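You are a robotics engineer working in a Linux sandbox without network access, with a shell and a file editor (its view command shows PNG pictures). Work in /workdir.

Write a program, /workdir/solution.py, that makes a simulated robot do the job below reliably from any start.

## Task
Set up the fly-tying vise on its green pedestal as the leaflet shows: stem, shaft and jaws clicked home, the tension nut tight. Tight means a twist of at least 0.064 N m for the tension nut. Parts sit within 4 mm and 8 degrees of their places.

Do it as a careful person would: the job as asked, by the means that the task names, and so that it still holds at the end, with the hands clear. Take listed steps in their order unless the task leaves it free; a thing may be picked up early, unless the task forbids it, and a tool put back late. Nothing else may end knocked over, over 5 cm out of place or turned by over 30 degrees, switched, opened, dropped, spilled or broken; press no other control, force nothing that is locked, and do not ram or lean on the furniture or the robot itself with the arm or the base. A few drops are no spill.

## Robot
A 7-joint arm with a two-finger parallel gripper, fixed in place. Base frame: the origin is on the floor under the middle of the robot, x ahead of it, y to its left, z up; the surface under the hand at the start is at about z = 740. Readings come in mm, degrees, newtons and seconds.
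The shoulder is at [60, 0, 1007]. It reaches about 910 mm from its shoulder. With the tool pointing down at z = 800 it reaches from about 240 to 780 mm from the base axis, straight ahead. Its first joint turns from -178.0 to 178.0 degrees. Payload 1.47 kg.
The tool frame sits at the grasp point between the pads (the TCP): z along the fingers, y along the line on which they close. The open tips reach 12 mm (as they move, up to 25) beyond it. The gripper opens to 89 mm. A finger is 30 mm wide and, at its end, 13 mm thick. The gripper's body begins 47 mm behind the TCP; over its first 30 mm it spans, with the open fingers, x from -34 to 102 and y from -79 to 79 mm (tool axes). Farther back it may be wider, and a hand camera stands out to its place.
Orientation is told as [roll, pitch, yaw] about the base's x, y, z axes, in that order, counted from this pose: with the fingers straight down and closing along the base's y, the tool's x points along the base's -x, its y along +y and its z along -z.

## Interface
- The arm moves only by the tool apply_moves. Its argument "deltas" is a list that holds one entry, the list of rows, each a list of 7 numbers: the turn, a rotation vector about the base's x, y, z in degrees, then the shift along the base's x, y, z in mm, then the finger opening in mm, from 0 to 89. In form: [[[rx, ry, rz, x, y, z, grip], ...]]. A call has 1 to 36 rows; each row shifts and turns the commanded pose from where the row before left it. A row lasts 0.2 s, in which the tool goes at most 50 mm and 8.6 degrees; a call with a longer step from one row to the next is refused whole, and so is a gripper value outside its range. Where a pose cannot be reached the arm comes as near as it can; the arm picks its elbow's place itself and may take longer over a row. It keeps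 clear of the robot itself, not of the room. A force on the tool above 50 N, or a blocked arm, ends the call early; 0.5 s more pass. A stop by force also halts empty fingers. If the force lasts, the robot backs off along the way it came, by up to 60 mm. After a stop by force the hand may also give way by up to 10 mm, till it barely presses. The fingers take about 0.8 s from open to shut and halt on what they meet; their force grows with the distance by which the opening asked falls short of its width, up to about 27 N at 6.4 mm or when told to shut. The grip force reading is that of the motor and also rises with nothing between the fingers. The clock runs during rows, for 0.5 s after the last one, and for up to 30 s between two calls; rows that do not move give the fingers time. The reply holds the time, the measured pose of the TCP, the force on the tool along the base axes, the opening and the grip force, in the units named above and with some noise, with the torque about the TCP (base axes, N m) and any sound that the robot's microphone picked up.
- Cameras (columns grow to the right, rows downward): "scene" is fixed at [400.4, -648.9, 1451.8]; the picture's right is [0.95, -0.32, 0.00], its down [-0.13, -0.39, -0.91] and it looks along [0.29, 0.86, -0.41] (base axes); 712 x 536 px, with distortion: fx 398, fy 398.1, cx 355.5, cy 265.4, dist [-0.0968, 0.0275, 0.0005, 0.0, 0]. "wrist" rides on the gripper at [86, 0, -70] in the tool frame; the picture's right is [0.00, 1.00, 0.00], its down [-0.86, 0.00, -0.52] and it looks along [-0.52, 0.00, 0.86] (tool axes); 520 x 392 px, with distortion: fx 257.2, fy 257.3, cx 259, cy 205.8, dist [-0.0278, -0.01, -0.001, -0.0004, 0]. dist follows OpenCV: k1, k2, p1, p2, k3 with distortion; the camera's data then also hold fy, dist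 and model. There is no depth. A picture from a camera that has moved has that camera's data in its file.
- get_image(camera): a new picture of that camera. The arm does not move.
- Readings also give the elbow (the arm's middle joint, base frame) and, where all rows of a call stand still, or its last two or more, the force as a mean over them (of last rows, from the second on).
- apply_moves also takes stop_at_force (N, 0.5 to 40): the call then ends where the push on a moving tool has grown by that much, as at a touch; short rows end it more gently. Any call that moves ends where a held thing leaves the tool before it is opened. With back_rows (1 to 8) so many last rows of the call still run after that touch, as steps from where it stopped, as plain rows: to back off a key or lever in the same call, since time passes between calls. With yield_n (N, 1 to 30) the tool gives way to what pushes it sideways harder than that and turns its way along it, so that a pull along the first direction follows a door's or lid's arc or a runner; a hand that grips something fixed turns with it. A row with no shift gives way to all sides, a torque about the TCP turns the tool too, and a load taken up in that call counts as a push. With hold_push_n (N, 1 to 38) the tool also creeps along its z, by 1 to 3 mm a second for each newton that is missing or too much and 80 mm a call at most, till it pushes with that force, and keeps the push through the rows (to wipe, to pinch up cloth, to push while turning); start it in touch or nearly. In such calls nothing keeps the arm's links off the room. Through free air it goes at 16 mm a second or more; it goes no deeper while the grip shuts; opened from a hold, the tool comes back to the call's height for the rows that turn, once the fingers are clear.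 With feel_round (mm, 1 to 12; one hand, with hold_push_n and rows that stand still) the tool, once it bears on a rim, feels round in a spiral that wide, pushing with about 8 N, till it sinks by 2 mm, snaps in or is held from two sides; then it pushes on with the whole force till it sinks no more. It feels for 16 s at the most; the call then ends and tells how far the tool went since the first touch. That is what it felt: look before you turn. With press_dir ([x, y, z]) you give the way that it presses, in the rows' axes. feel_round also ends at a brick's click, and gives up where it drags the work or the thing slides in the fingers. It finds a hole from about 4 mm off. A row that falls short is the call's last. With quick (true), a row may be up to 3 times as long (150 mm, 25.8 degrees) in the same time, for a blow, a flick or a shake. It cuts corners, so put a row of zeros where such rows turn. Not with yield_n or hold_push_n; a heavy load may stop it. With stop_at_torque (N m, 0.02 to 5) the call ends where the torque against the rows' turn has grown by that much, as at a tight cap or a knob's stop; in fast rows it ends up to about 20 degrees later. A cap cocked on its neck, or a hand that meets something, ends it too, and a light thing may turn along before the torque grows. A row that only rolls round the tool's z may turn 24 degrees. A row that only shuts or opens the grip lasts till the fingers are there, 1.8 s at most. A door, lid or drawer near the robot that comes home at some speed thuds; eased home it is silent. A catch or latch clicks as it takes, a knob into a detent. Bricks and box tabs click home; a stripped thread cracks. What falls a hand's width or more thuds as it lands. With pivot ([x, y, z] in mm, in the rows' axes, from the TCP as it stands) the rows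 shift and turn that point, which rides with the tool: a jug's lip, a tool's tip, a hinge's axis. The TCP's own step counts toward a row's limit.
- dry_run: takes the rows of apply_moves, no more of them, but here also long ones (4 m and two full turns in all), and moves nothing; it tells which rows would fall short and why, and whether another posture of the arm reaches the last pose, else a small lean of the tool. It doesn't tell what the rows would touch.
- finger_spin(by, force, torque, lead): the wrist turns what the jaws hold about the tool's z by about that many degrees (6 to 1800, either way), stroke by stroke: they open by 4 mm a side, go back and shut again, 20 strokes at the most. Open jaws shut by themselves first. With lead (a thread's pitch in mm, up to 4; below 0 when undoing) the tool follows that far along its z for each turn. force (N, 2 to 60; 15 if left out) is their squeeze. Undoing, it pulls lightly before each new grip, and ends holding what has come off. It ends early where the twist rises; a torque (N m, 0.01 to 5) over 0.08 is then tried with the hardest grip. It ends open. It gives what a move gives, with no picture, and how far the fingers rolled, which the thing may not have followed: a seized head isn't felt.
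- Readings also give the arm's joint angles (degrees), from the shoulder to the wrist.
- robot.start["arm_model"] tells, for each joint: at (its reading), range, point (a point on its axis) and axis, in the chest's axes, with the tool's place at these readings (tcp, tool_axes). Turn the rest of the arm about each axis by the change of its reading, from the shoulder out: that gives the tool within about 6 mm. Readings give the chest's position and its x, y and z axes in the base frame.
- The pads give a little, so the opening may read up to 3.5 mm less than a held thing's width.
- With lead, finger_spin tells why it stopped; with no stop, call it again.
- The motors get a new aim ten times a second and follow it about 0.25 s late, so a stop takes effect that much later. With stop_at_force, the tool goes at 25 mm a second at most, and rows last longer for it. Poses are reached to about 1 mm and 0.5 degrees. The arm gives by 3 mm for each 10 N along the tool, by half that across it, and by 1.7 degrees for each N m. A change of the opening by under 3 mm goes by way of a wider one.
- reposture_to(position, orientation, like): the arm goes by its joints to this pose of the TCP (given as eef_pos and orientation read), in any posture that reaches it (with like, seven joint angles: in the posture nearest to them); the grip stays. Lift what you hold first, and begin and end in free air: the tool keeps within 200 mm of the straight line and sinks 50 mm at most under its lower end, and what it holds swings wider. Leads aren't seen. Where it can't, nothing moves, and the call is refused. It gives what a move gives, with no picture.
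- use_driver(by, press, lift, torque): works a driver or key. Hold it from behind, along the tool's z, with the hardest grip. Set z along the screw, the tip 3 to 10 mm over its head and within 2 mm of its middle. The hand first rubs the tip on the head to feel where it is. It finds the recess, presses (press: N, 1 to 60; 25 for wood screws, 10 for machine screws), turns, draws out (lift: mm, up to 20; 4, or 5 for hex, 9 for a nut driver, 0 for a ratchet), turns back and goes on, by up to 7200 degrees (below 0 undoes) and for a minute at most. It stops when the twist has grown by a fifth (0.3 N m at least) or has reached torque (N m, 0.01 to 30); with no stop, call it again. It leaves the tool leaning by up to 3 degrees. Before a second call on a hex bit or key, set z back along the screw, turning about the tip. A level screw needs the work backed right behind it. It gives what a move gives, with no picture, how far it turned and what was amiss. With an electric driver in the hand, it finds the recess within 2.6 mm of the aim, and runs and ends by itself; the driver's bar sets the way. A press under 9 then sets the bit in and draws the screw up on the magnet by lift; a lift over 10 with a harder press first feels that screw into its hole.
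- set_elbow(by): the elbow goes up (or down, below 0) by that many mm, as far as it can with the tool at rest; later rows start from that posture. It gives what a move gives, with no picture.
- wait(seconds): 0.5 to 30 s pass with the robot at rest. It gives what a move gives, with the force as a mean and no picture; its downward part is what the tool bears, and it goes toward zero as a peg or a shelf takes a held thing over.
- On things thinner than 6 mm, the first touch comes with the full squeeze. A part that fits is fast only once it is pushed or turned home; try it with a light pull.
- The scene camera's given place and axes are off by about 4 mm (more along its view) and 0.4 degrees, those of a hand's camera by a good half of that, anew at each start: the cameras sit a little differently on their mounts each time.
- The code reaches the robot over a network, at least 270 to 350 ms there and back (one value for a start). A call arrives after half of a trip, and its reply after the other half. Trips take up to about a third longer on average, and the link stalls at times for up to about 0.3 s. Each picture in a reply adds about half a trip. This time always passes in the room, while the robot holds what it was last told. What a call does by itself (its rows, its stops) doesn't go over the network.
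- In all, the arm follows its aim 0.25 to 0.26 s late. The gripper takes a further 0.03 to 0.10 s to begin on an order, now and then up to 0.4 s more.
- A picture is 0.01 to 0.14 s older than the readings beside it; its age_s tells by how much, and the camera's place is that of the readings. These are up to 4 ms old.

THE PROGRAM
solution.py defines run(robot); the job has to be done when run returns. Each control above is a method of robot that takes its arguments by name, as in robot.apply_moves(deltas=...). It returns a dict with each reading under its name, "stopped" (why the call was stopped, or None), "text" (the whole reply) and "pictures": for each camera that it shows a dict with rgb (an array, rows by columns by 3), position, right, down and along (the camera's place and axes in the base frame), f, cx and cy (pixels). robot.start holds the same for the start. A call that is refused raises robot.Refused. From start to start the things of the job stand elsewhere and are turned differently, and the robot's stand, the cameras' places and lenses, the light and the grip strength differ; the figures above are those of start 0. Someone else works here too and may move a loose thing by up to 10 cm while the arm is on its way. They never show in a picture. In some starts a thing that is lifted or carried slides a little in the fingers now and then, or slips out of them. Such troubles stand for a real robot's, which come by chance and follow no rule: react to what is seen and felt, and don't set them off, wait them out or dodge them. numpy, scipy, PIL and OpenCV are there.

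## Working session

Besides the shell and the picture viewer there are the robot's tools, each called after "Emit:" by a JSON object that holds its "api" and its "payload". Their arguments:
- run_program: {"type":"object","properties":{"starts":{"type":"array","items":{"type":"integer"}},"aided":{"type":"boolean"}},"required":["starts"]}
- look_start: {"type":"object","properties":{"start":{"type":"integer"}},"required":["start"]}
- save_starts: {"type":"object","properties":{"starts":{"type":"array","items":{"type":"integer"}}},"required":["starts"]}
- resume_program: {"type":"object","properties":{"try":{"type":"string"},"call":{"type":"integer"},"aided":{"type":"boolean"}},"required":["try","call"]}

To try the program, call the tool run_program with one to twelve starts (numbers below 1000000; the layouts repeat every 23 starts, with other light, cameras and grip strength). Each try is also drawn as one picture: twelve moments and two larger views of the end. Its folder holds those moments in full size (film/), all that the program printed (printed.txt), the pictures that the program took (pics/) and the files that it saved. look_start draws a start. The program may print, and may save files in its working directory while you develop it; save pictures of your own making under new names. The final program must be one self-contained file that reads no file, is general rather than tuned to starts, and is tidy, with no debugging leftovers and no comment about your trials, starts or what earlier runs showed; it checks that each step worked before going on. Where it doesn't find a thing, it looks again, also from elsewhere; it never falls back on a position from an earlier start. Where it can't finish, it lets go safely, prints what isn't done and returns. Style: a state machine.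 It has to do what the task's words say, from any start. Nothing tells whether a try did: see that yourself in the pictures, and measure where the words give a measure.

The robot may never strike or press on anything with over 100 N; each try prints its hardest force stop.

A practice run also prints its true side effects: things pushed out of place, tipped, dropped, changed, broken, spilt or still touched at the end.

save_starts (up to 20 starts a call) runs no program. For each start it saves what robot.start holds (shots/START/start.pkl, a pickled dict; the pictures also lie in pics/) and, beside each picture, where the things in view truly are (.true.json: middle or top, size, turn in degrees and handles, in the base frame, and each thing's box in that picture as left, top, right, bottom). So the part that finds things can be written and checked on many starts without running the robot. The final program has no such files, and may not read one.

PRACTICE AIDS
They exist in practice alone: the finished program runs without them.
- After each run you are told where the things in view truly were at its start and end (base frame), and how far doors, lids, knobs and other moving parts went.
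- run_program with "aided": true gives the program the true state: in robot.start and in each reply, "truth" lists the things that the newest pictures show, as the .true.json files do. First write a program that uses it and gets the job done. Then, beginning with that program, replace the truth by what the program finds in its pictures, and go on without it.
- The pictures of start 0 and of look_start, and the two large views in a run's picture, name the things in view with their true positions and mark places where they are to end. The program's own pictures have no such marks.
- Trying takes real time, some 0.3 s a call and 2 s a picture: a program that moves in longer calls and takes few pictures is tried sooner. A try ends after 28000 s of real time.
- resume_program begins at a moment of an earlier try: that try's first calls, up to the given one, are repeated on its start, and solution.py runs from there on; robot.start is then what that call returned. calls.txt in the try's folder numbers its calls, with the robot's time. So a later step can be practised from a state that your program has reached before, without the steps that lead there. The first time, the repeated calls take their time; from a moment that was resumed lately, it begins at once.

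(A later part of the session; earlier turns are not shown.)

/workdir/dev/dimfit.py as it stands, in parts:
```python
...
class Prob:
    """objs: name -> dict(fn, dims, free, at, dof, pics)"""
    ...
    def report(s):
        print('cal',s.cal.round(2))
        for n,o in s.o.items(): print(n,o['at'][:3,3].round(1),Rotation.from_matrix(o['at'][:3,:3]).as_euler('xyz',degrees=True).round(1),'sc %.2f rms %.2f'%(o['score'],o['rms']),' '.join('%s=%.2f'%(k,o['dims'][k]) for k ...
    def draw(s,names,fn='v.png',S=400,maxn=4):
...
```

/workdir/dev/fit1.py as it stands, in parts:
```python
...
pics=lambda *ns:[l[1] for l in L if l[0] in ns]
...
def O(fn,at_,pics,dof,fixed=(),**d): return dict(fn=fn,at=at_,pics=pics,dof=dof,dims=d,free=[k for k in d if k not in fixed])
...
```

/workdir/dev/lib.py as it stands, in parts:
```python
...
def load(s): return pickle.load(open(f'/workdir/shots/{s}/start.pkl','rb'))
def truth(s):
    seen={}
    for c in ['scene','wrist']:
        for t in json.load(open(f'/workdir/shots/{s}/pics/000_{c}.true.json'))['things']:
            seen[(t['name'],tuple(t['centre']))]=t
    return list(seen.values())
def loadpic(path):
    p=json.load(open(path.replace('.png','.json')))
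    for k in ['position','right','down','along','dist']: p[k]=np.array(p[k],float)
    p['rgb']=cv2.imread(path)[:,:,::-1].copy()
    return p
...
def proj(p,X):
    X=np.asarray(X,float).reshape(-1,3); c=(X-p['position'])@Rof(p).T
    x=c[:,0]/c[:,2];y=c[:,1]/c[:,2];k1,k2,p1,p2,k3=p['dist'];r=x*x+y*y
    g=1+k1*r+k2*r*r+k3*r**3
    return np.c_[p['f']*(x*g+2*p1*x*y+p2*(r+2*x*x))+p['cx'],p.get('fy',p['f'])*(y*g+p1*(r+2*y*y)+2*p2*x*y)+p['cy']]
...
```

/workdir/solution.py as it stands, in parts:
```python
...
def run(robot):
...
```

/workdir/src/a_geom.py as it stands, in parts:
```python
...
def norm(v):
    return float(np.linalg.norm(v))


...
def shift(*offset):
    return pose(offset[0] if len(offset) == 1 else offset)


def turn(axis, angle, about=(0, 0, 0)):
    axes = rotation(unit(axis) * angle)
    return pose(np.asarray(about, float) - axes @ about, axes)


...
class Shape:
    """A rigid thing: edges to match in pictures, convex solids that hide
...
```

```bash
cd /workdir; cat dev/base.py; cat dev/lib.py; cat dev/dimfit.py
```

```text
import numpy as np, cv2, pickle, json
from scipy.spatial.transform import Rotation as Rot
R0=np.diag([-1.,1,-1])
def Rtool(o): return Rot.from_euler('xyz',o,degrees=True).as_matrix()@R0
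def euler(R): return [float(x) for x in Rot.from_matrix(R@R0).as_euler('xyz',degrees=True)]
def rot(axis,deg):
    a=np.asarray(axis,float); return Rot.from_rotvec(a/np.linalg.norm(a)*np.radians(deg)).as_matrix()
def unit(v): v=np.asarray(v,float); return v/np.linalg.norm(v)
def hdir(a): return np.array([np.cos(np.radians(a)),np.sin(np.radians(a)),0])
Z=np.array([0,0,1.])
CAMP=np.array([86,0,-70.]); CAMR=np.array([[0,1,0],[-0.8567,0,-0.5158],[-0.5158,0,0.8567]])
JP=np.array([[60,0,0],[60,0,0],[60,0,293],[112.5,0,293],[35,0,635.6],[35,0,635.6],[-41,0,732.6]])
JZ=[2,1,2,1,2,1,2]; TCP0=np.array([-41,0,882.4]); TR0=np.diag([-1.,-1,1])
LO=np.array([-175,-116,-175,-3,-175,-95,-175.]); HI=np.array([175,118,175,181,175,178,175.])
def fk(q):
    R=np.eye(3); t=np.array([0,0,1007.]); ps=[]; ax=[]
    for i in range(7):
        ps.append(R@JP[i]+t); ax.append(R[:,JZ[i]].copy())
        c,s=np.cos(np.radians(q[i])),np.sin(np.radians(q[i]))
        r=np.array([[c,-s,0],[s,c,0],[0,0,1]]) if JZ[i]==2 else np.array([[c,0,s],[0,1,0],[-s,0,c]])
        t=R@(JP[i]-r@JP[i])+t; R=R@r
    return R@TCP0+t,R@TR0,np.array(ps),np.array(ax)
def ik(p,R,q,it=60):
    q=np.array(q,float)
    for k in range(it):
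        t,M,ps,ax=fk(q)
        e=np.r_[(p-t)/200,Rot.from_matrix(R@M.T).as_rotvec()]
        if np.linalg.norm(e)<1e-3 and k>15: break
        J=np.vstack([np.cross(ax,t-ps).T/200,ax.T])
        Ji=J.T@np.linalg.inv(J@J.T+1e-3*np.eye(6))
        g=np.zeros(7); g[2]=-np.radians(q[2])*.3
        g+=np.radians(np.maximum(0,LO+15-q)-np.maximum(0,q-HI+15))
        dq=Ji@e+(np.eye(7)-Ji@J)@g*(k<it-15)
        dq*=min(1,.4/np.abs(dq).max()); q=np.clip(q+np.degrees(dq),LO+3,HI-3)
    return q,np.linalg.norm(e)
def solve(p,R):
    az=np.degrees(np.arctan2(p[1],p[0]-60)); best=None
    for q5,q6,q7 in [(0,70,-120),(0,70,0),(0,70,120),(90,90,0),(-90,90,0),(0,-40,0),(0,-40,140),(0,-40,-140)]:
        q,e=ik(p,R,[az,20,0,90,q5,q6,q7])
        if e<3e-3:
            c=abs(q[2])+.2*abs(q[4])+.05*abs(q[6])
            if best is None or c<best[0]: best=(c,q)
    return None if best is None else best[1]
class Arm:
    def __init__(s,robot):
        s.r=robot; s.take(robot.start); s.grip=min(89,robot.start['opening']); s.cp=s.p.copy(); s.cR=s.R.copy()
    def take(s,d):
        s.d=d; s.p=np.array(d['eef_pos'],float); s.R=Rtool(d['orientation']); s.q=np.array(d['joint angles']); return d
    def rows(s,p,R,grip,step=45,ang=8):
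        dp=np.asarray(p,float)-s.cp; dr=np.degrees(Rot.from_matrix(R@s.cR.T).as_rotvec())
        n=int(max(1,np.ceil(np.linalg.norm(dp)/step),np.ceil(np.linalg.norm(dr)/ang)))
        return [[*map(float,dr/n),*map(float,dp/n),float(grip)] for _ in range(n)]
    def go(s,p,R=None,grip=None,step=45,ang=8,**kw):
        if R is None: R=s.cR
        if grip is not None: s.grip=grip
        rows=s.rows(p,R,s.grip,step,ang)
        s.cp=np.array(p,float); s.cR=R
        for i in range(0,len(rows),36):
            d=s.take(s.r.apply_moves(deltas=[rows[i:i+36]],**kw))
            if d['stopped'] or 'out of reach' in d['text']:
                print('stopped',d['stopped'],[l for l in d['text'].split('\n') if 'reach' in l]); s.cp=s.p.copy(); s.cR=s.R.copy(); break
        return d
    def jump(s,p,R,q=None):
        if q is None: q=solve(np.asarray(p,float),R)
        d=s.take(s.r.reposture_to(position=[float(x) for x in p],orientation=euler(R),like=[float(x) for x in q]))
        s.cp=np.array(p,float); s.cR=R
        return d
    def pic(s,c='wrist'): return s.r.get_image(camera=c)['pictures'][c]
def viewpose(T,az,tilt,D,off=11):
    """camera stands towards azimuth az from T; tool leans by tilt (camera lower)."""
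    h=hdir(az); t=np.radians(tilt)
    z=-Z*np.cos(t)-h*np.sin(t); x=h*np.cos(t)-Z*np.sin(t); R=np.array([x,np.cross(z,x),z]).T
    v=R@np.array([-np.sin(np.radians(off)),0,np.cos(np.radians(off))])
    return np.asarray(T,float)-v*D-R@CAMP,R
import pickle,cv2,json,numpy as np
def load(s): return pickle.load(open(f'/workdir/shots/{s}/start.pkl','rb'))
def truth(s):
    seen={}
    for c in ['scene','wrist']:
        for t in json.load(open(f'/workdir/shots/{s}/pics/000_{c}.true.json'))['things']:
            seen[(t['name'],tuple(t['centre']))]=t
    return list(seen.values())
def loadpic(path):
    p=json.load(open(path.replace('.png','.json')))
    for k in ['position','right','down','along','dist']: p[k]=np.array(p[k],float)
    p['rgb']=cv2.imread(path)[:,:,::-1].copy()
    return p
def Kof(p): return np.array([[p['f'],0,p['cx']],[0,p.get('fy',p['f']),p['cy']],[0,0,1.]])
def Rof(p): return np.array([p['right'],p['down'],p['along']],float)
def ray(p,uv):
    uv=np.asarray(uv,float).reshape(-1,1,2)
    n=cv2.undistortPointsIter(uv,Kof(p),np.array(p['dist'],float),None,None,(3,30,1e-6)).reshape(-1,2)
    d=np.c_[n,np.ones(len(n))]@Rof(p)
    return d/np.linalg.norm(d,axis=1,keepdims=True)
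def onz(p,uv,z):
    d=ray(p,uv); return p['position']+d*((z-p['position'][2])/d[:,2])[:,None]
def proj(p,X):
    X=np.asarray(X,float).reshape(-1,3); c=(X-p['position'])@Rof(p).T
    x=c[:,0]/c[:,2];y=c[:,1]/c[:,2];k1,k2,p1,p2,k3=p['dist'];r=x*x+y*y
    g=1+k1*r+k2*r*r+k3*r**3
    return np.c_[p['f']*(x*g+2*p1*x*y+p2*(r+2*x*x))+p['cx'],p.get('fy',p['f'])*(y*g+p1*(r+2*y*y)+2*p2*x*y)+p['cy']]
def ortho(p,o,ex,ey,w,h,s):
    u,v=np.meshgrid(np.arange(int(w*s))/s,np.arange(int(h*s))/s)
    X=np.asarray(o,float)+u[...,None]*np.asarray(ex,float)+v[...,None]*np.asarray(ey,float)
    uv=proj(p,X.reshape(-1,3)).reshape(u.shape+(2,)).astype(np.float32)
    return cv2.remap(p['rgb'],uv[...,0],uv[...,1],cv2.INTER_CUBIC)
import sys; sys.path.insert(0,'/workdir/src')
from a_geom import *
import pickle
from lib import Kof,Rof
def campose(p):
    return pose(p['position'],Rotation.from_matrix(Rof(p).T).as_matrix())
def projc(p,c,df=0):
    x=c[:,0]/c[:,2];y=c[:,1]/c[:,2];k1,k2,p1,p2,k3=p['dist'];r=x*x+y*y
    g=1+k1*r+k2*r*r+k3*r**3
    return np.c_[(p['f']+df)*(x*g+2*p1*x*y+p2*(r+2*x*x))+p['cx'],(p['fy']+df)*(y*g+p1*(r+2*y*y)+2*p2*x*y)+p['cy']]
def prep(p):
    if 'img' not in p: p['img']=cv2.GaussianBlur(np.sqrt(p['rgb'].astype(np.float32)+4)*16,(0,0),.6)
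    return p['img']
def peaks(p,uv,n,K):
    img=prep(p); s=np.arange(-K-1,K+1.01,.5); t=np.c_[-n[:,1],n[:,0]]
    prof=0
    for o in(-1,0,1):
        m=(uv[:,None]+o*t[:,None]+s[None,:,None]*n[:,None]).astype(np.float32)
        prof=prof+cv2.remap(img,m[...,0],m[...,1],cv2.INTER_CUBIC,borderMode=cv2.BORDER_REPLICATE)/3
    g=np.linalg.norm(prof[:,2:]-prof[:,:-2],axis=2); s=s[2:-2]
    a,b,c=g[:,:-2],g[:,1:-1],g[:,2:]
    pk=(b>a)&(b>=c); off=s+.25*(a-c)/np.minimum(a-2*b+c,-1e-6)
    w=np.where(pk,b*b/(b*b+100),0)*(.3+.7*b/(b.max(1,keepdims=True)+1e-6))
    return np.where(pk,off,0),w
def twist(v): return pose(v[:3],rotation(v[3:6]))
class Prob:
    """objs: name -> dict(fn, dims, free, at, dof, pics)"""
    def __init__(s,objs,cal=None,fitcal=True): s.o=objs; s.cal=np.zeros(7) if cal is None else cal.copy(); s.fitcal=fitcal
    def uv(s,sh,at,p,cal,full=False,dp=np.zeros(3)):
        C=shift(p.get('d',np.zeros(3))+dp)@p['cam']@twist(cal); M=inverse(C)@at; eye=inverse(M)[:3,3]
        P,T,ok=sh.edges(eye); c=apply(M,P); uv=projc(p,c,cal[6])
        if not full: return uv
        t=projc(p,apply(M,P+.1*T),cal[6])-uv; ln=np.linalg.norm(t,axis=1)/(.1*p['f']/c[:,2]); t=unit(t)
        ok=ok&~sh.hides(P,eye)&(c[:,2]>20)&(uv[:,0]>5)&(uv[:,0]<514)&(uv[:,1]>5)&(uv[:,1]<386)&(ln>.25)&(np.hypot(c[:,0],c[:,1])<1.3*c[:,2])
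        ok&=~((uv[:,1]>245)&(np.abs(uv[:,0]-259)>85))
        return uv,np.c_[-t[:,1],t[:,0]],ok
    def step(s,K,sig,dims=True):
        cols=7; idx={}
        for n,o in s.o.items():
            fr=o['free'] if dims else []
            idx[n]=(cols,fr); cols+=len(o['dof'])+len(fr)
        pidx={}
        for o in s.o.values():
            for p in o['pics']:
                if id(p) not in pidx: pidx[id(p)]=(cols,p); cols+=3; p.setdefault('d',np.zeros(3))
        Js=[];Os=[];Ws=[];tags=[]
        for n,o in s.o.items():
            c0,fr=idx[n]; sh=o['fn'](**o['dims']); shs=[o['fn'](**{**o['dims'],k:o['dims'][k]+1e-4}) for k in fr]
            for p in o['pics']:
                uv,nn,ok=s.uv(sh,o['at'],p,s.cal,True)
                if ok.sum()<3: continue
                J=np.zeros((ok.sum(),cols)); d=lambda u:(((u-uv)*nn).sum(1)/1e-4)[ok]
                if s.fitcal:
                    for k in range(6): J[:,k]=d(s.uv(sh,o['at'],p,s.cal+np.eye(7)[k]*1e-4))
                for j,k in enumerate(o['dof']): J[:,c0+j]=d(s.uv(sh,o['at']@twist(np.eye(6)[k]*1e-4),p,s.cal))
                for k in range(3): J[:,pidx[id(p)][0]+k]=d(s.uv(sh,o['at'],p,s.cal,dp=np.eye(3)[k]*1e-4))
                for j,x in enumerate(shs):
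                    u=s.uv(x,o['at'],p,s.cal)
                    if len(u)==len(uv): J[:,c0+len(o['dof'])+j]=d(u)
                off,w=peaks(p,uv[ok],nn[ok],K); Js.append(J);Os.append(off);Ws.append(w);tags+= [n]*len(J)
        J=np.vstack(Js);O=np.vstack(Os);W=np.vstack(Ws);x=np.zeros(cols);tags=np.array(tags)
        pr=np.full(cols,.5); pb=np.zeros(cols); k=6*sig*sig
        pr[:6]=k/np.array([2,2,3,.25,.25,.25])**2; pb[:6]=-pr[:6]*s.cal[:6]*s.fitcal
        for c,p in pidx.values(): pr[c:c+3]=k/.25**2; pb[c:c+3]=-pr[c]*p['d']
        for it in range(12):
            r=O-(J@x)[:,None]; L=W*np.exp(-r*r/2/sig**2); L=L/(L.sum(1,keepdims=True)+.1)
            w=L.sum(1); x=np.linalg.solve(J.T@(J*w[:,None])+np.diag(pr),J.T@(L*O).sum(1)+pb)
        s.cal+=x[:7]
        for c,p in pidx.values(): p['d']=p['d']+x[c:c+3]
        for n,o in s.o.items():
            c0,fr=idx[n]; v=np.zeros(6); v[o['dof']]=x[c0:c0+len(o['dof'])]; o['at']=o['at']@twist(v)
            for j,k in enumerate(fr): o['dims'][k]+=x[c0+len(o['dof'])+j]
            m=tags==n; o['score']=(W*np.exp(-r*r/2/.7**2))[m].max(1).mean(); o['rms']=np.sqrt((L*r*r)[m].sum()/L[m].sum())
    def run(s,sched,dims=True):
        for K,sig in sched: s.step(K,sig,dims)
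    def report(s):
        print('cal',s.cal.round(2))
        for n,o in s.o.items(): print(n,o['at'][:3,3].round(1),Rotation.from_matrix(o['at'][:3,:3]).as_euler('xyz',degrees=True).round(1),'sc %.2f rms %.2f'%(o['score'],o['rms']),' '.join('%s=%.2f'%(k,o['dims'][k]) for k in o['free']))
    def draw(s,names,fn='v.png',S=400,maxn=4):
        rows=[]
        for n in names:
            o=s.o[n]; sh=o['fn'](**o['dims']); ims=[]
            for p in o['pics'][:maxn]:
                uv,nn,ok=s.uv(sh,o['at'],p,s.cal,True); uv=uv[ok]
                if len(uv)<3: continue
                c=(uv.max(0)+uv.min(0))/2; k=S/((uv.max(0)-uv.min(0)).max()+20)
                M=np.array([[-k,0,S/2+k*c[0]],[0,-k,S/2+k*c[1]]]); im=cv2.warpAffine(p['rgb'][:,:,::-1].copy(),M,(S,S),flags=cv2.INTER_CUBIC)
                im=(255*(im/255.)**.75).astype(np.uint8)
                for u in uv@M[:,:2].T+M[:,2]: cv2.circle(im,(int(u[0]*8),int(u[1]*8)),7,(0,255,0),-1,cv2.LINE_AA,3)
                ims.append(im)
            while len(ims)<maxn: ims.append(np.zeros((S,S,3),np.uint8))
            rows.append(np.hstack(ims))
        cv2.imwrite(fn,np.vstack(rows))
def at(x,y,z,yaw=0): return shift(x,y,z)@turn(Z,yaw)

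from base import fk
MOUNT=pose([85.5,0,-70.3],rotation([-24.368,-24.367,87.587]))
def fuse(pic,p,R,q):
    c=campose(pic)@inverse(MOUNT); f=pose(*fk(q)[:2]); w=np.array([1/.29**2,1/.6**2,1/.75**2]); w/=w.sum()
    pic['cam']=pose(w@np.array([f[:3,3],p,c[:3,3]]),blend(c,f,.5)[:3,:3])@MOUNT
    return pic
```

```bash
cd /workdir; cat dev/fit4.py; cat dev/fit1.py | head -80; ls runs/004_start1/pics; cat runs/012_start1/printed.txt | tail -5; cat shots/1/pics/000_scene.true.json | head -c 1500
```

```text
from fit1 import *
def span(m,x0,x1,w,z0,z1,**k): return m.box(((x0+x1)/2,0,(z0+z1)/2),(x1-x0,w,z1-z0),**k)
def shaft(s0,s1,sw,sz,hole,b1,bw,bt,c0,cr,r,q0,q1,qw,t1,tr):
    m=Shape(); span(m,s0,s1,sw,sz-sw/2,sz+sw/2).square((s0,0,sz),X,hole); span(m,s1,b1,bw,sz-5,bt)
    m.rod((c0,0,0),(0,0,0),cr,rims='se').rod((0,0,0),(q0,0,0),r,rims='e'); span(m,q0,q1,qw,-qw/2,qw/2).rod((q1,0,0),(t1,0,0),tr)
    return m
def head(f0,f1,fr,fb,b1,r,bb,w,zt,zb):
    m=Shape().rod((f0,0,0),(f1,0,0),fr,rims='se').circle((f0,0,0),X,fb).rod((f1,0,0),(b1,0,0),r,rims='se').circle((b1,0,0),X,bb)
    return span(m,-w/2,w/2,w,zb,zt)
def jaw(s,sw,tw,bx,bz,ex,ez,r,tx,tz,pw,ph):
    m=Shape(); span(m,-s,0,sw,-sw/2,sw/2); span(m,0,4,tw,-tw/2,tw/2)
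    m.rod((bx,0,0),(ex,0,ez),r,rims='e'); a=unit(vec(tx-ex,0,tz-ez)); u=np.cross(a,Y)
    m.rod((ex,0,ez),(tx,0,tz),4.5,.7,edges=False)
    for i in(-1,1):
        for j in(-1,1): m.line(vec(ex,0,ez)+i*pw*Y+j*ph*u,vec(tx,0,tz)+i*1*Y+j*1.2*u)
    return m
def crank(w,t,hole,r,k0,k1,k2,k3,kr,ke):
    m=Shape().box((0,0,0),(t,w,w)).square((t/2,0,0),X,hole).square((-t/2,0,0),X,hole).rod((0,0,w/2),(0,0,k0),r)
    return m.rod((0,0,k0),(0,0,k1),ke,kr).rod((0,0,k1),(0,0,k2),kr).rod((0,0,k2),(0,0,k3),kr,ke)
def cradle(R,b,h,r,zr,L,top,fy,fz):
    m=Shape().tube((0,0,0),(0,0,h),R,b); m.spacing=3
    m.rod((-R,0,zr),(-L+10,0,zr),r).rod((-L,0,zr+10),(-L,0,top),r)
    for s in(-1,1): m.rod((-L,0,top),(-L,s*fy,fz),r*.9)
    return m
def arm(R,b,h,r,zr,y,c0,c1,cw,z0,z1,slot):
    m=Shape().tube((0,0,0),(0,0,h),R,b); m.spacing=2
    m.rod((0,R,zr),(0,y-10,zr),r).rod((-10,y,zr),(c0,y,zr),r).box(((c0+c1)/2,y,(z0+z1)/2),(c0-c1,cw,z1-z0))
    for s in(-1,1): m.line((c0,y+s*slot/2,z1),(c1,y+s*slot/2,z1))
    return m
def plate(w,t,h): return Shape(3).box((0,0,h/2),(w,t,h)).box((0,0,6),(62,12,12),edges=False)
def stem(r0,z1,r1,z2,q,z3,bw,bh):
    m=Shape(2).box((0,0,bh/2),(bw,bw,bh)).rod((0,0,bh),(0,0,z1),r0,rims='e').rod((0,0,z1),(0,0,z2),r1,rims='e'); m.spacing=1
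    return m.box((0,0,(z2+z3)/2),(q,q,z3-z2))
e=heading(-44); A=[0,1,2,3,4,5]
objs=dict(
ped=O(ped,at(545.4,237,741,-135.1),pics('ped','sock'),[0,1,2,5],('L','W'),h=16,sx=50,sy=18,s=21.6,top=37.5,hole=10.7,p1=18,p2=-22,py=-33.4,pr=2.8,ph=33.7,rx=-61.5,ry=-32.5,ro=13,ri=10,rh=22.5,L=167.5,W=106),
collar=O(tube,at(60.4,395.2,740.4),pics('collar'),[0,1,2],r=10.6,b=5.6,h=9.7),
nut=O(tube,at(597.4,22.7,757.6),pics('nut'),[0,1,2],r=10.6,b=3.8,h=9.9),
shaft=O(shaft,at(*(vec(740,58,785.5)-8*e),-44),pics('shaft'),A,s0=-34,s1=-19,sw=14,sz=-30.5,hole=9,b1=-11,bw=10,bt=6,c0=-10,cr=8,r=4,q0=32,q1=42,qw=5.7,t1=50,tr=2.5),
head=O(head,at(*(vec(647,148,777.5)+1.5*e),-44),pics('head'),[0,1,2,5],f0=-16,f1=-12,fr=12.5,fb=5,b1=13.5,r=11,bb=5,w=17,zt=-10,zb=-29.5),
jaw=O(jaw,at(*(vec(623,74,757)+17*e),-44),pics('jaw'),A,('bz',),s=6,sw=12,tw=7.5,bx=-3,bz=0,ex=-23,ez=13,r=6.3,tx=-44,tz=26,pw=4.5,ph=5),
crank=O(crank,at(632,-114,754,-5)@shift(-29.5,0,0)@turn(Y,94),pics('crank'),A,w=18,t=11,hole=7,r=2.3,k0=50,k1=56,k2=62,k3=68,kr=6.5,ke=4),
cradle=O(cradle,at(*(vec(341,209,740)+69.5*heading(-32)),-32)@turn(Y,-2.5),pics('cradle'),A,R=10,b=5.5,h=13,r=2,zr=7,L=141,top=83,fy=14,fz=92),
arm=O(arm,at(*(vec(401,468,755)+54*heading(-174)-21.5*heading(-84)),-174)@turn(Y,-6)@shift(0,0,-6),pics('arm'),A,R=10,b=5.5,h=13,r=2.5,zr=7,y=45,c0=-82,c1=-117,cw=11,z0=3,z1=22,slot=4),
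plate=O(plate,at(303,535,748,-46),pics('plate'),[0,1,3,5],w=84,t=2.4,h=62),
stem=O(stem,at(243,582,748,-46),pics('stemtop','stemlow'),[0,1,3,4,5],r0=6.3,z1=60,r1=4.7,z2=136,q=6.7,z3=150.5,bw=22,bh=20),
)
if __name__=='__main__':
    P=Prob(objs,np.array([1.87,-.84,-1.3,-.2,-.22,.13,0]),False); P.run([(10,4),(8,3),(6,2)],False); P.run([(6,2),(5,1.6),(4,1.3),(4,1)]); P.fitcal=True; P.run([(3,.8)]*3); P.report()
    P.draw(['shaft','head','jaw'],S=380); P.draw(['crank','cradle','arm'],'v2.png',S=380)
    pickle.dump(({n:(o['at'],o['dims']) for n,o in objs.items()},P.cal),open('fit4.pkl','wb'))
from dimfit import *
L=pickle.load(open('../runs/007_start1/survey.pkl','rb'))
for l in L: fuse(*l[1:])
pics=lambda *ns:[l[1] for l in L if l[0] in ns]
def ped(h,sx,sy,s,top,hole,p1,p2,py,pr,ph,rx,ry,ro,ri,rh,L,W):
    m=Shape(2); m.box((0,0,h/2),(L,W,h),edges=False)
    m.box((sx,sy,(h+top)/2),(s,s,top-h)).square((sx,sy,top),Z,hole)
    for x in(p1,p2): m.rod((x,py,h),(x,py,ph),pr,rims='s').rod((x,py,ph),(x,py,ph+1.5),pr,pr-1.3,edges=False,rims='e')
    m.tube((rx,ry,h),(rx,ry,rh),ro,ri)
    m.spacing=5; m.loop([(L/2,W/2,h-1),(L/2,-W/2,h-1),(-L/2,-W/2,h-1),(-L/2,W/2,h-1)])
    return m
def tube(r,b,h): return Shape().tube((0,0,0),(0,0,h),r,b)
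def spool(r,b,h,t,f): return Shape().tube((0,0,h-f),(0,0,h),r,b).tube((0,0,0),(0,0,f),r,b).rod((0,0,f),(0,0,h-f),t)
def funnel(r,b,h,t,k,b2): return Shape().rod((0,0,k),(0,0,h),r,rims='se').circle((0,0,h),Z,b).rod((0,0,0),(0,0,k),t,rims='s')
def O(fn,at_,pics,dof,fixed=(),**d): return dict(fn=fn,at=at_,pics=pics,dof=dof,dims=d,free=[k for k in d if k not in fixed])
if __name__=='__main__':
    objs=dict(
    collar=O(tube,at(60,395,740),pics('collar'),[0,1,2],r=10,b=5.5,h=10),
    sleeve=O(tube,at(382,302,740),pics('sleeve'),[0,1,2],r=7.5,b=5,h=16),
    washer=O(tube,at(687,-1,748),pics('washer'),[0,1,2],r=9,b=4.3,h=4),
    spool=O(spool,at(109,578,740),pics('spool'),[0,1,2],r=10,b=3.3,h=29,t=9.3,f=2),
    cup=O(tube,at(696,139,748),pics('cup'),[0,1,2],r=9,b=7,h=32),
    nut=O(tube,at(597,22,756),pics('nut'),[0,1,2],r=10,b=3.3,h=10),
    funnel=O(funnel,at(463,118,740),pics('funnel'),[0,1,2],('b2',),r=10,b=8.5,h=36,t=6.5,k=24,b2=6),
    )
    P=Prob(objs,np.array([2,0,-4.,-.2,0,-.35,0])); P.run([(6,2),(6,2),(4,1.3)],False); P.run([(4,1.2),(3,.8),(3,.7)]); P.report()
    objs['ped']=O(ped,at(545,237,740,-135),pics('ped','sock'),[0,1,2,5],h=16,sx=50,sy=18,s=22,top=38,hole=11,p1=17,p2=-22,py=-34,pr=2.5,ph=34,rx=-65,ry=-34,ro=12,ri=9.5,rh=22,L=170,W=110)
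    P2=Prob({'ped':objs['ped']},P.cal,False); P2.run([(16,8),(6,2),(6,2),(4,1.3),(3,.8)]);  P.run([(3,.7)]*2); P.report(); P.draw(['ped','funnel'])
    np.save('cal1.npy',P.cal)
000_scene.json
000_scene.png
000_wrist.json
000_wrist.png
002_wrist.json
002_wrist.png
005_wrist.json
005_wrist.png
007_wrist.json
007_wrist.png
009_wrist.json
009_wrist.png
012_wrist.json
012_wrist.png
014_wrist.json
014_wrist.png
016_wrist.json
016_wrist.png
019_wrist.json
019_wrist.png
021_wrist.json
021_wrist.png
023_wrist.json
023_wrist.png
{"time_s": 0.0, "things": [{"name": "vise pedestal", "centre": [545.0, 237.0, 759.0], "size": [170.0, 110.0, 38.0], "yaw": -135.0, "tilt": 0, "foot_top_z": [740.0, 778.0], "box": [288, 185, 378, 258]}, {"name": "thread spool", "centre": [175.0, 629.0, 754.0], "size": [20.0, 20.0, 29.0], "yaw": -150.0, "tilt": 0, "foot_top_z": [740.0, 769.0], "box": [437, 455, 452, 472]}, {"name": "thread spool", "centre": [109.0, 578.0, 754.0], "size": [20.0, 20.0, 29.0], "yaw": -67.0, "tilt": 0, "foot_top_z": [740.0, 769.0], "box": [477, 440, 494, 456]}, {"name": "stacker cup", "centre": [696.0, 139.0, 764.0], "size": [18.0, 18.0, 32.0], "yaw": 168.0, "tilt": 0, "foot_top_z": [748.0, 780.0], "box": [281, 154, 292, 169]}, {"name": "stacker funnel", "centre": [463.0, 118.0, 758.0], "size": [20.0, 20.0, 36.0], "yaw": 6.0, "tilt": 0, "foot_top_z": [740.0, 776.0], "box": [380, 176, 390, 191]}, {"name": "stop collar", "centre": [60.0, 395.0, 745.0], "size": [20.0, 20.0, 10.0], "yaw": -35.0, "tilt": 0, "foot_top_z": [740.0, 750.0], "box": [522, 357, 534, 369]}, {"name": "bobbin cradle", "centre": [341.0, 209.0, 784.0], "size": [154.0, 30.0, 94.0], "yaw": -32.0, "tilt": 3, "foot_top_z": [733.0, 835.0], "box": [399, 211, 464, 264]}, {"name": "spacer sleeve", "centre": [382.0, 302.0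, 748.0], "size": [15.0, 15.0, 16.0], "yaw": 158.0, "tilt": 0, "foot_top_z": [740.0, 756.0], "box": [389, 266, 398, 276]}, {"name": "sight plate arm", "centre": [401.0, 468.0, 756.0], "size": [127.0, 60.0, 23.0], "yaw": -17
```

View /workdir/start0/pics/000_scene.png

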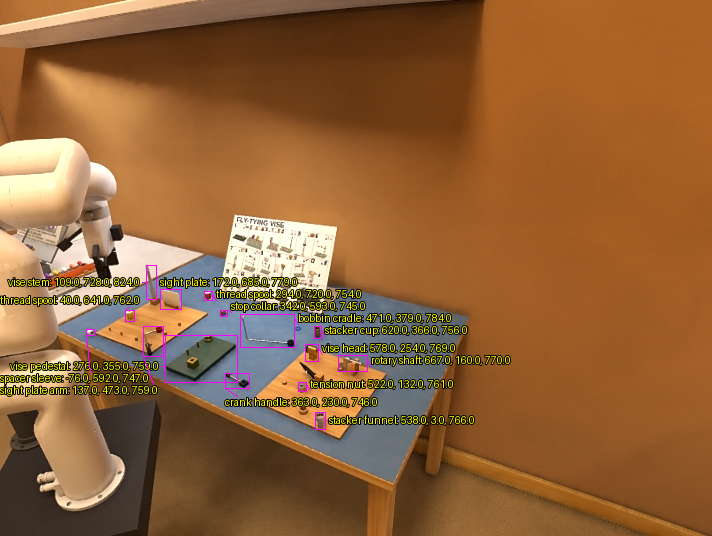

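```bash
cd /workdir/dev; cat > leaf.py <<'E'
from lib import *
import glob
ps=[loadpic(f) for f in sorted(glob.glob('../runs/004_start1/pics/*_wrist.png'))][1:]
a=np.array([550,522,740.]); b=np.array([836,219,740.]); ex=(b-a)/np.linalg.norm(b-a); n=np.array([-ex[1],ex[0],0]); up=np.cos(np.radians(30))*np.array([0,0,1.])+np.sin(np.radians(30))*n
s=3.4; o=a+up*300
acc=0;W=0
for p in ps:
    u,v=np.meshgrid(np.arange(int(420*s))/s,np.arange(int(300*s))/s)
    X=o+u[...,None]*ex-v[...,None]*up
    uv=proj(p,X.reshape(-1,3)).reshape(u.shape+(2,)).astype(np.float32)
    d=(X-p['position'])@p['along']
    ok=(uv[...,0]>2)&(uv[...,0]<517)&(uv[...,1]>2)&(uv[...,1]<250)&(d>0)&(np.linalg.norm(X-p['position'],axis=2)<1.8*d)
    w=ok*(100/np.maximum(np.linalg.norm(X-p['position'],axis=2),1))**30+1e-40
    im=cv2.remap(p['rgb'],uv[...,0],uv[...,1],cv2.INTER_CUBIC)
    acc=acc+im*w[...,None];W=W+w
cv2.imwrite('v.png',(acc/W[...,None]).astype(np.uint8)[:,:,::-1])
E
python leaf.py
```

```text
(no output)
```

View /workdir/dev/v.png

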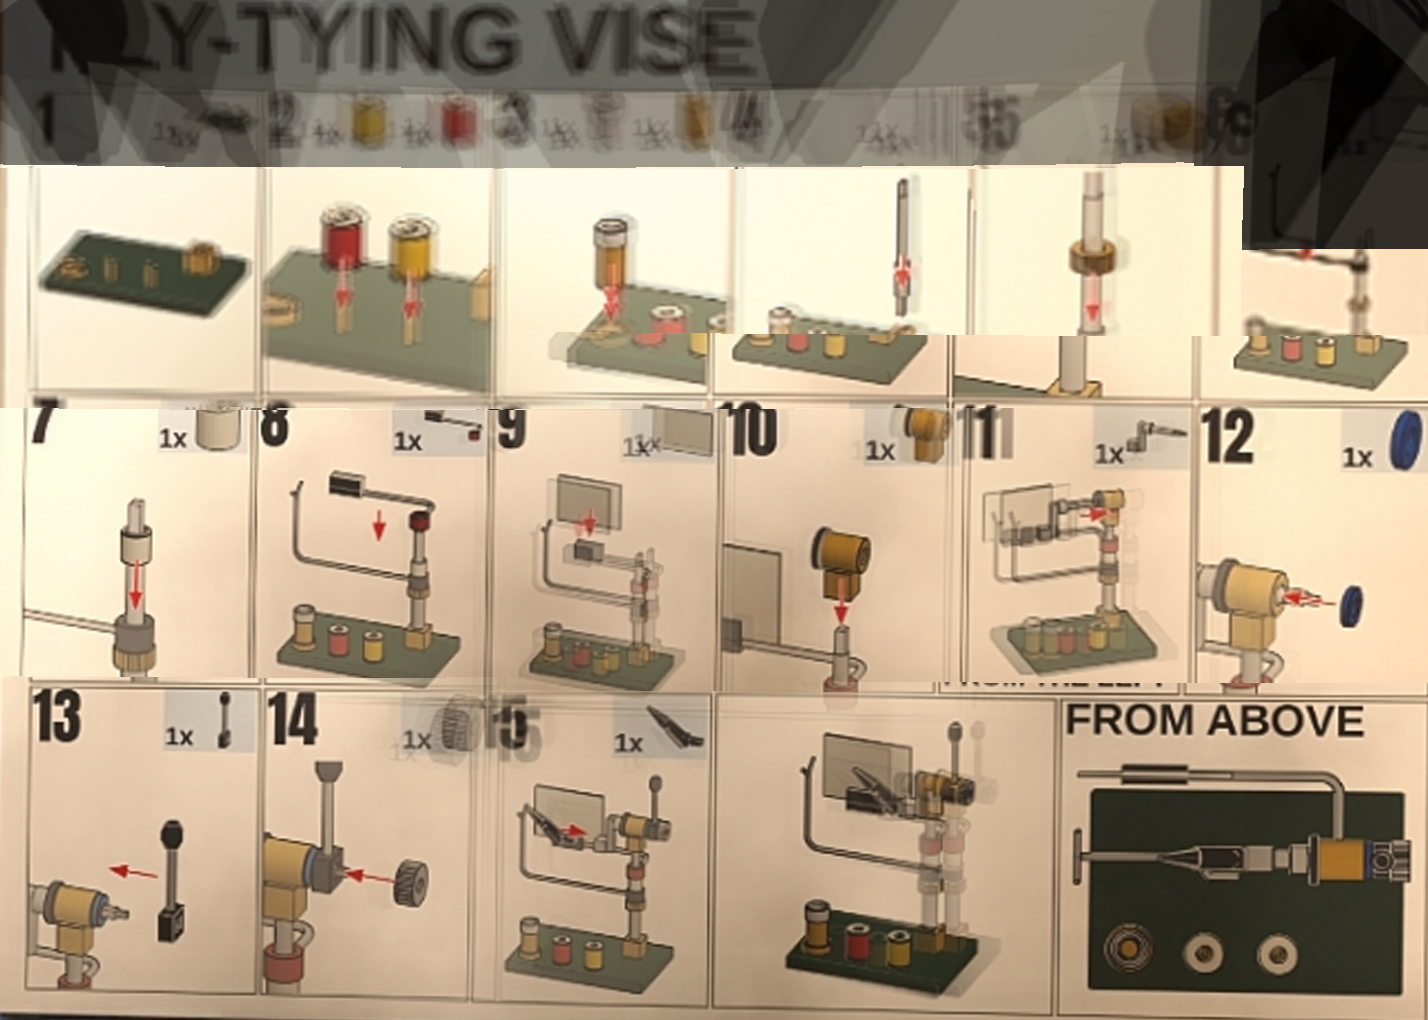

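```bash
cd /workdir/dev; cat > fit5.py <<'E'
from fit4 import *
o=dict(crank=O(crank,at(632,-114,754,175)@shift(-29.5,0,0)@turn(Y,90),pics('crank'),A,w=18,t=11,hole=7,r=2.3,k0=50,k1=56,k2=62,k3=68,kr=6.5,ke=4))
P=Prob(o,np.array([1.6,-.8,-1.4,-.13,-.1,.13,0]),False); P.run([(12,5),(10,4),(8,3),(6,2)],False); P.run([(6,2),(5,1.6),(4,1.3),(4,1),(3,.8)]); P.report()
print(o['crank']['at'].round(3))
P.draw(['crank'],S=380)
im=cv2.imread('v.png'); 
o['crank']['fn']=lambda **k:Shape(30).box((0,0,0),(11,18,18)).rod((0,0,9),(0,0,68),2)
P.draw(['crank'],S=380)
cv2.imwrite('v.png',np.vstack([im,cv2.imread('v.png')]))
E
python fit5.py
```

```text
cal [ 1.6  -0.8  -1.4  -0.13 -0.1   0.13  0.  ]
crank [ 661.4 -116.3  754.2] [178.8  86.3  -6.3] sc 0.63 rms 0.70 w=17.80 t=9.34 hole=7.45 r=0.00 k0=50.40 k1=55.88 k2=62.04 k3=68.13 kr=6.34 ke=3.28
[[ 6.50000e-02 -9.00000e-02 -9.94000e-01  6.61391e+02]
 [-7.00000e-03 -9.96000e-01  9.00000e-02 -1.16316e+02]
 [-9.98000e-01  1.00000e-03 -6.50000e-02  7.54228e+02]
 [ 0.00000e+00  0.00000e+00  0.00000e+00  1.00000e+00]]
```

View /workdir/dev/v.png

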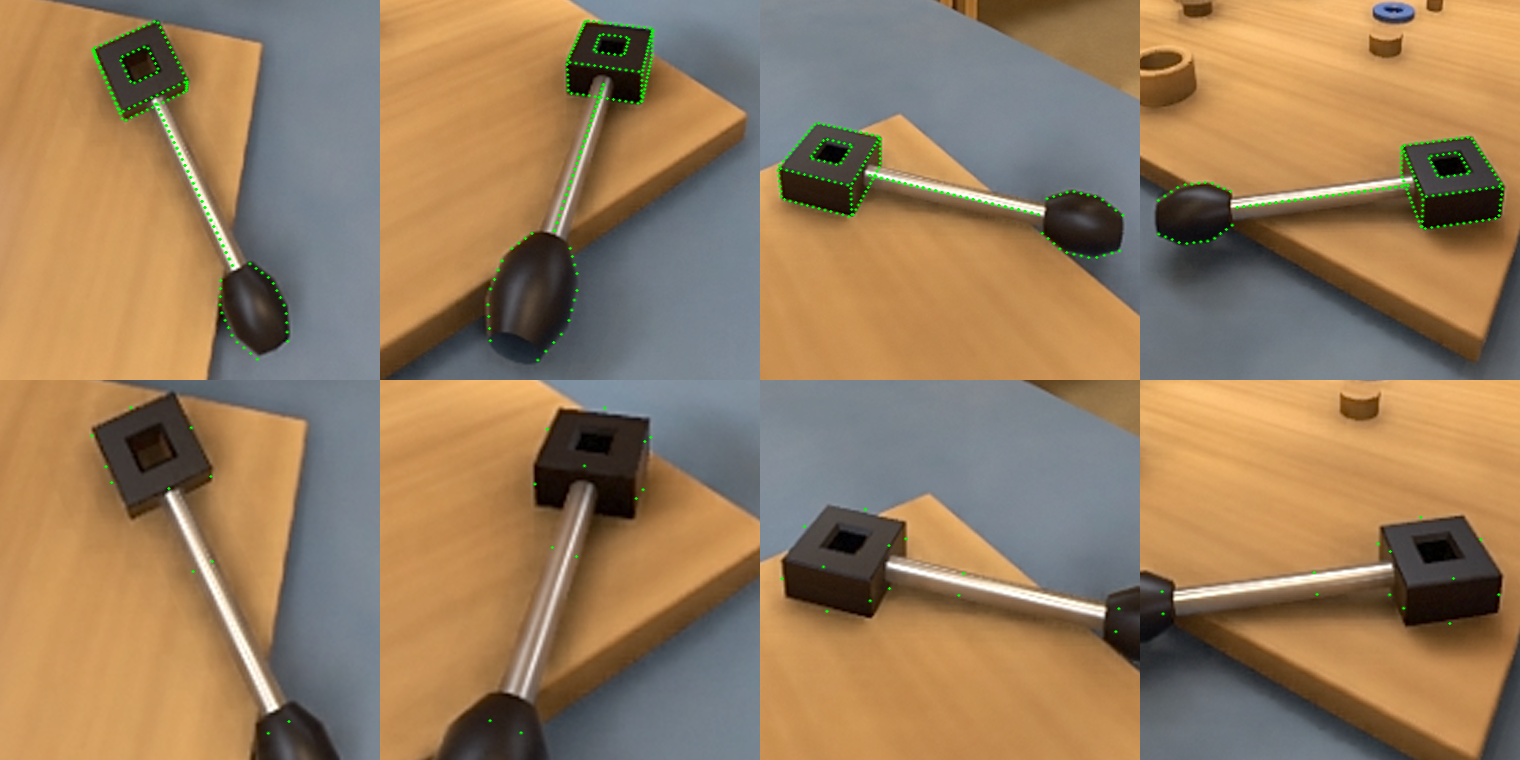

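```bash
cd /workdir/dev; cat > st.py <<'E'
from lib import *
for s in range(23):
    d=load(s); T=truth(s); am=d['arm_model']
    pol=lambda t:(np.hypot(t['centre'][0]-60,t['centre'][1]),np.degrees(np.arctan2(t['centre'][1],t['centre'][0]-60)))
    parts=[t for t in T if 'board' not in t['name'] and 'leaf' not in t['name'] and t['size'][0]<200 and any(k in t['name'] for k in 'vise spool stacker collar cradle sleeve sight shaft washer crank nut jaw'.split())]
    P=np.array([pol(t) for t in parts]); ped=[t for t in T if 'pedestal' in t['name']]
    c=np.array(ped[0]['centre']) if ped else None
    print(s,'ped r%.0f b%.0f relyaw %.0f z%.0f'%(*pol(ped[0]),(ped[0]['yaw']-pol(ped[0])[1]+180)%360-180,c[2]) if ped else None,'r %.0f..%.0f b %.0f..%.0f'%(P[:,0].min(),P[:,0].max(),P[:,1].min(),P[:,1].max()),len(parts),'hand b%.0f'%np.degrees(np.arctan2(d['eef_pos'][1],d['eef_pos'][0]-60)),[ (t['name'][:6],t['centre'][:2],t['yaw']) for t in T if 'board' in t['name'] or 'leaf' in t['name']], np.round(d['chest position']))
print(load(0)['arm_model']); print(load(2)['arm_model'])
E
python st.py
```

```text
Traceback (most recent call last):
  File "/workdir/dev/st.py", line 3, in <module>
    d=load(s); T=truth(s); am=d['arm_model']
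                              ~^^^^^^^^^^^^^
KeyError: 'arm_model'
```

```bash
cd /workdir/dev; sed -i "s/; am=d\['arm_model'\]//; s/^print(load(0).*/print(load(0).keys())/" st.py; python st.py; grep -rl arm_model ../runs/*/printed.txt ../dev/*.py | head
```

```text
0 ped r416 b59 relyaw 168 z759 r 380..757 b 0..103 16 hand b90 [] [   0.   -0. 1008.]
1 ped r540 b26 relyaw -161 z759 r 350..682 b -11..90 16 hand b27 [] [  -0.    0. 1008.]
2 ped r453 b-4 relyaw -2 z759 r 234..575 b -58..63 16 hand b-5 [] [0.000e+00 1.000e+00 1.006e+03]
3 ped r549 b39 relyaw -154 z759 r 373..718 b -5..92 16 hand b58 [] [   0.    0. 1008.]
4 ped r541 b29 relyaw 34 z759 r 442..760 b -1..86 16 hand b3 [] [-0.000e+00 -1.000e+00  1.007e+03]
5 ped r612 b46 relyaw 96 z759 r 418..779 b 7..91 16 hand b49 [] [-0.000e+00 -1.000e+00  1.007e+03]
6 ped r550 b36 relyaw -100 z759 r 331..786 b 8..77 16 hand b49 [] [-1.000e+00  0.000e+00  1.007e+03]
7 ped r362 b47 relyaw 174 z759 r 308..734 b -8..97 16 hand b-11 [] [-1.000e+00  0.000e+00  1.006e+03]
8 ped r538 b41 relyaw 34 z759 r 327..612 b -9..96 16 hand b68 [] [   0.    0. 1007.]
9 ped r443 b58 relyaw 95 z759 r 443..815 b 12..96 16 hand b2 [] [  -0.   -0. 1008.]
10 ped r379 b-13 relyaw 92 z759 r 292..654 b -50..55 16 hand b-18 [] [   0.    0. 1006.]
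11 ped r438 b42 relyaw -90 z759 r 316..653 b 2..95 16 hand b6 [] [ 1.000e+00 -0.000e+00  1.007e+03]
12 ped r439 b34 relyaw 69 z759 r 329..733 b -2..82 16 hand b45 [] [   0.   -0. 1007.]
13 ped r481 b31 relyaw -91 z759 r 320..771 b -5..82 16 hand b46 [] [-1.000e+00 -1.000e+00  1.007e+03]
14 ped r486 b34 relyaw 1 z759 r 403..796 b -6..92 16 hand b63 [] [   0.    0. 1007.]
15 ped r525 b41 relyaw -89 z759 r 351..759 b -2..81 16 hand b23 [] [1.000e+00 1.000e+00 1.007e+03]
16 ped r447 b24 relyaw -80 z759 r 337..778 b -10..74 16 hand b53 [] [   0.    0. 1006.]
17 ped r554 b54 relyaw -159 z759 r 332..794 b 18..86 16 hand b20 [] [   0.    0. 1008.]
18 ped r565 b48 relyaw 174 z759 r 334..788 b 12..80 16 hand b82 [] [-0.000e+00  1.000e+00  1.007e+03]
19 ped r410 b54 relyaw 80 z759 r 305..722 b 6..90 16 hand b25 [] [-0.000e+00  1.000e+00  1.008e+03]
20 ped r460 b-1 relyaw 1 z759 r 235..617 b -62..45 16 hand b-44 [] [  -0.    0. 1006.]
21 ped r495 b-2 relyaw 163 z759 r 298..693 b -48..59 16 hand b-21 [] [ 1.000e+00 -0.000e+00  1.007e+03]
22 ped r470 b48 relyaw -179 z759 r 383..735 b -1..89 16 hand b92 [] [  -0.    0. 1006.]
dict_keys(['stopped', 'text', 'time_s', 'eef_pos', 'orientation', 'contact_force', 'moment', 'opening', 'gripper_force', 'joint angles', 'elbow', 'chest position', 'chest axes', 'pictures'])
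../runs/005_start1/printed.txt
../dev/kin.py
```

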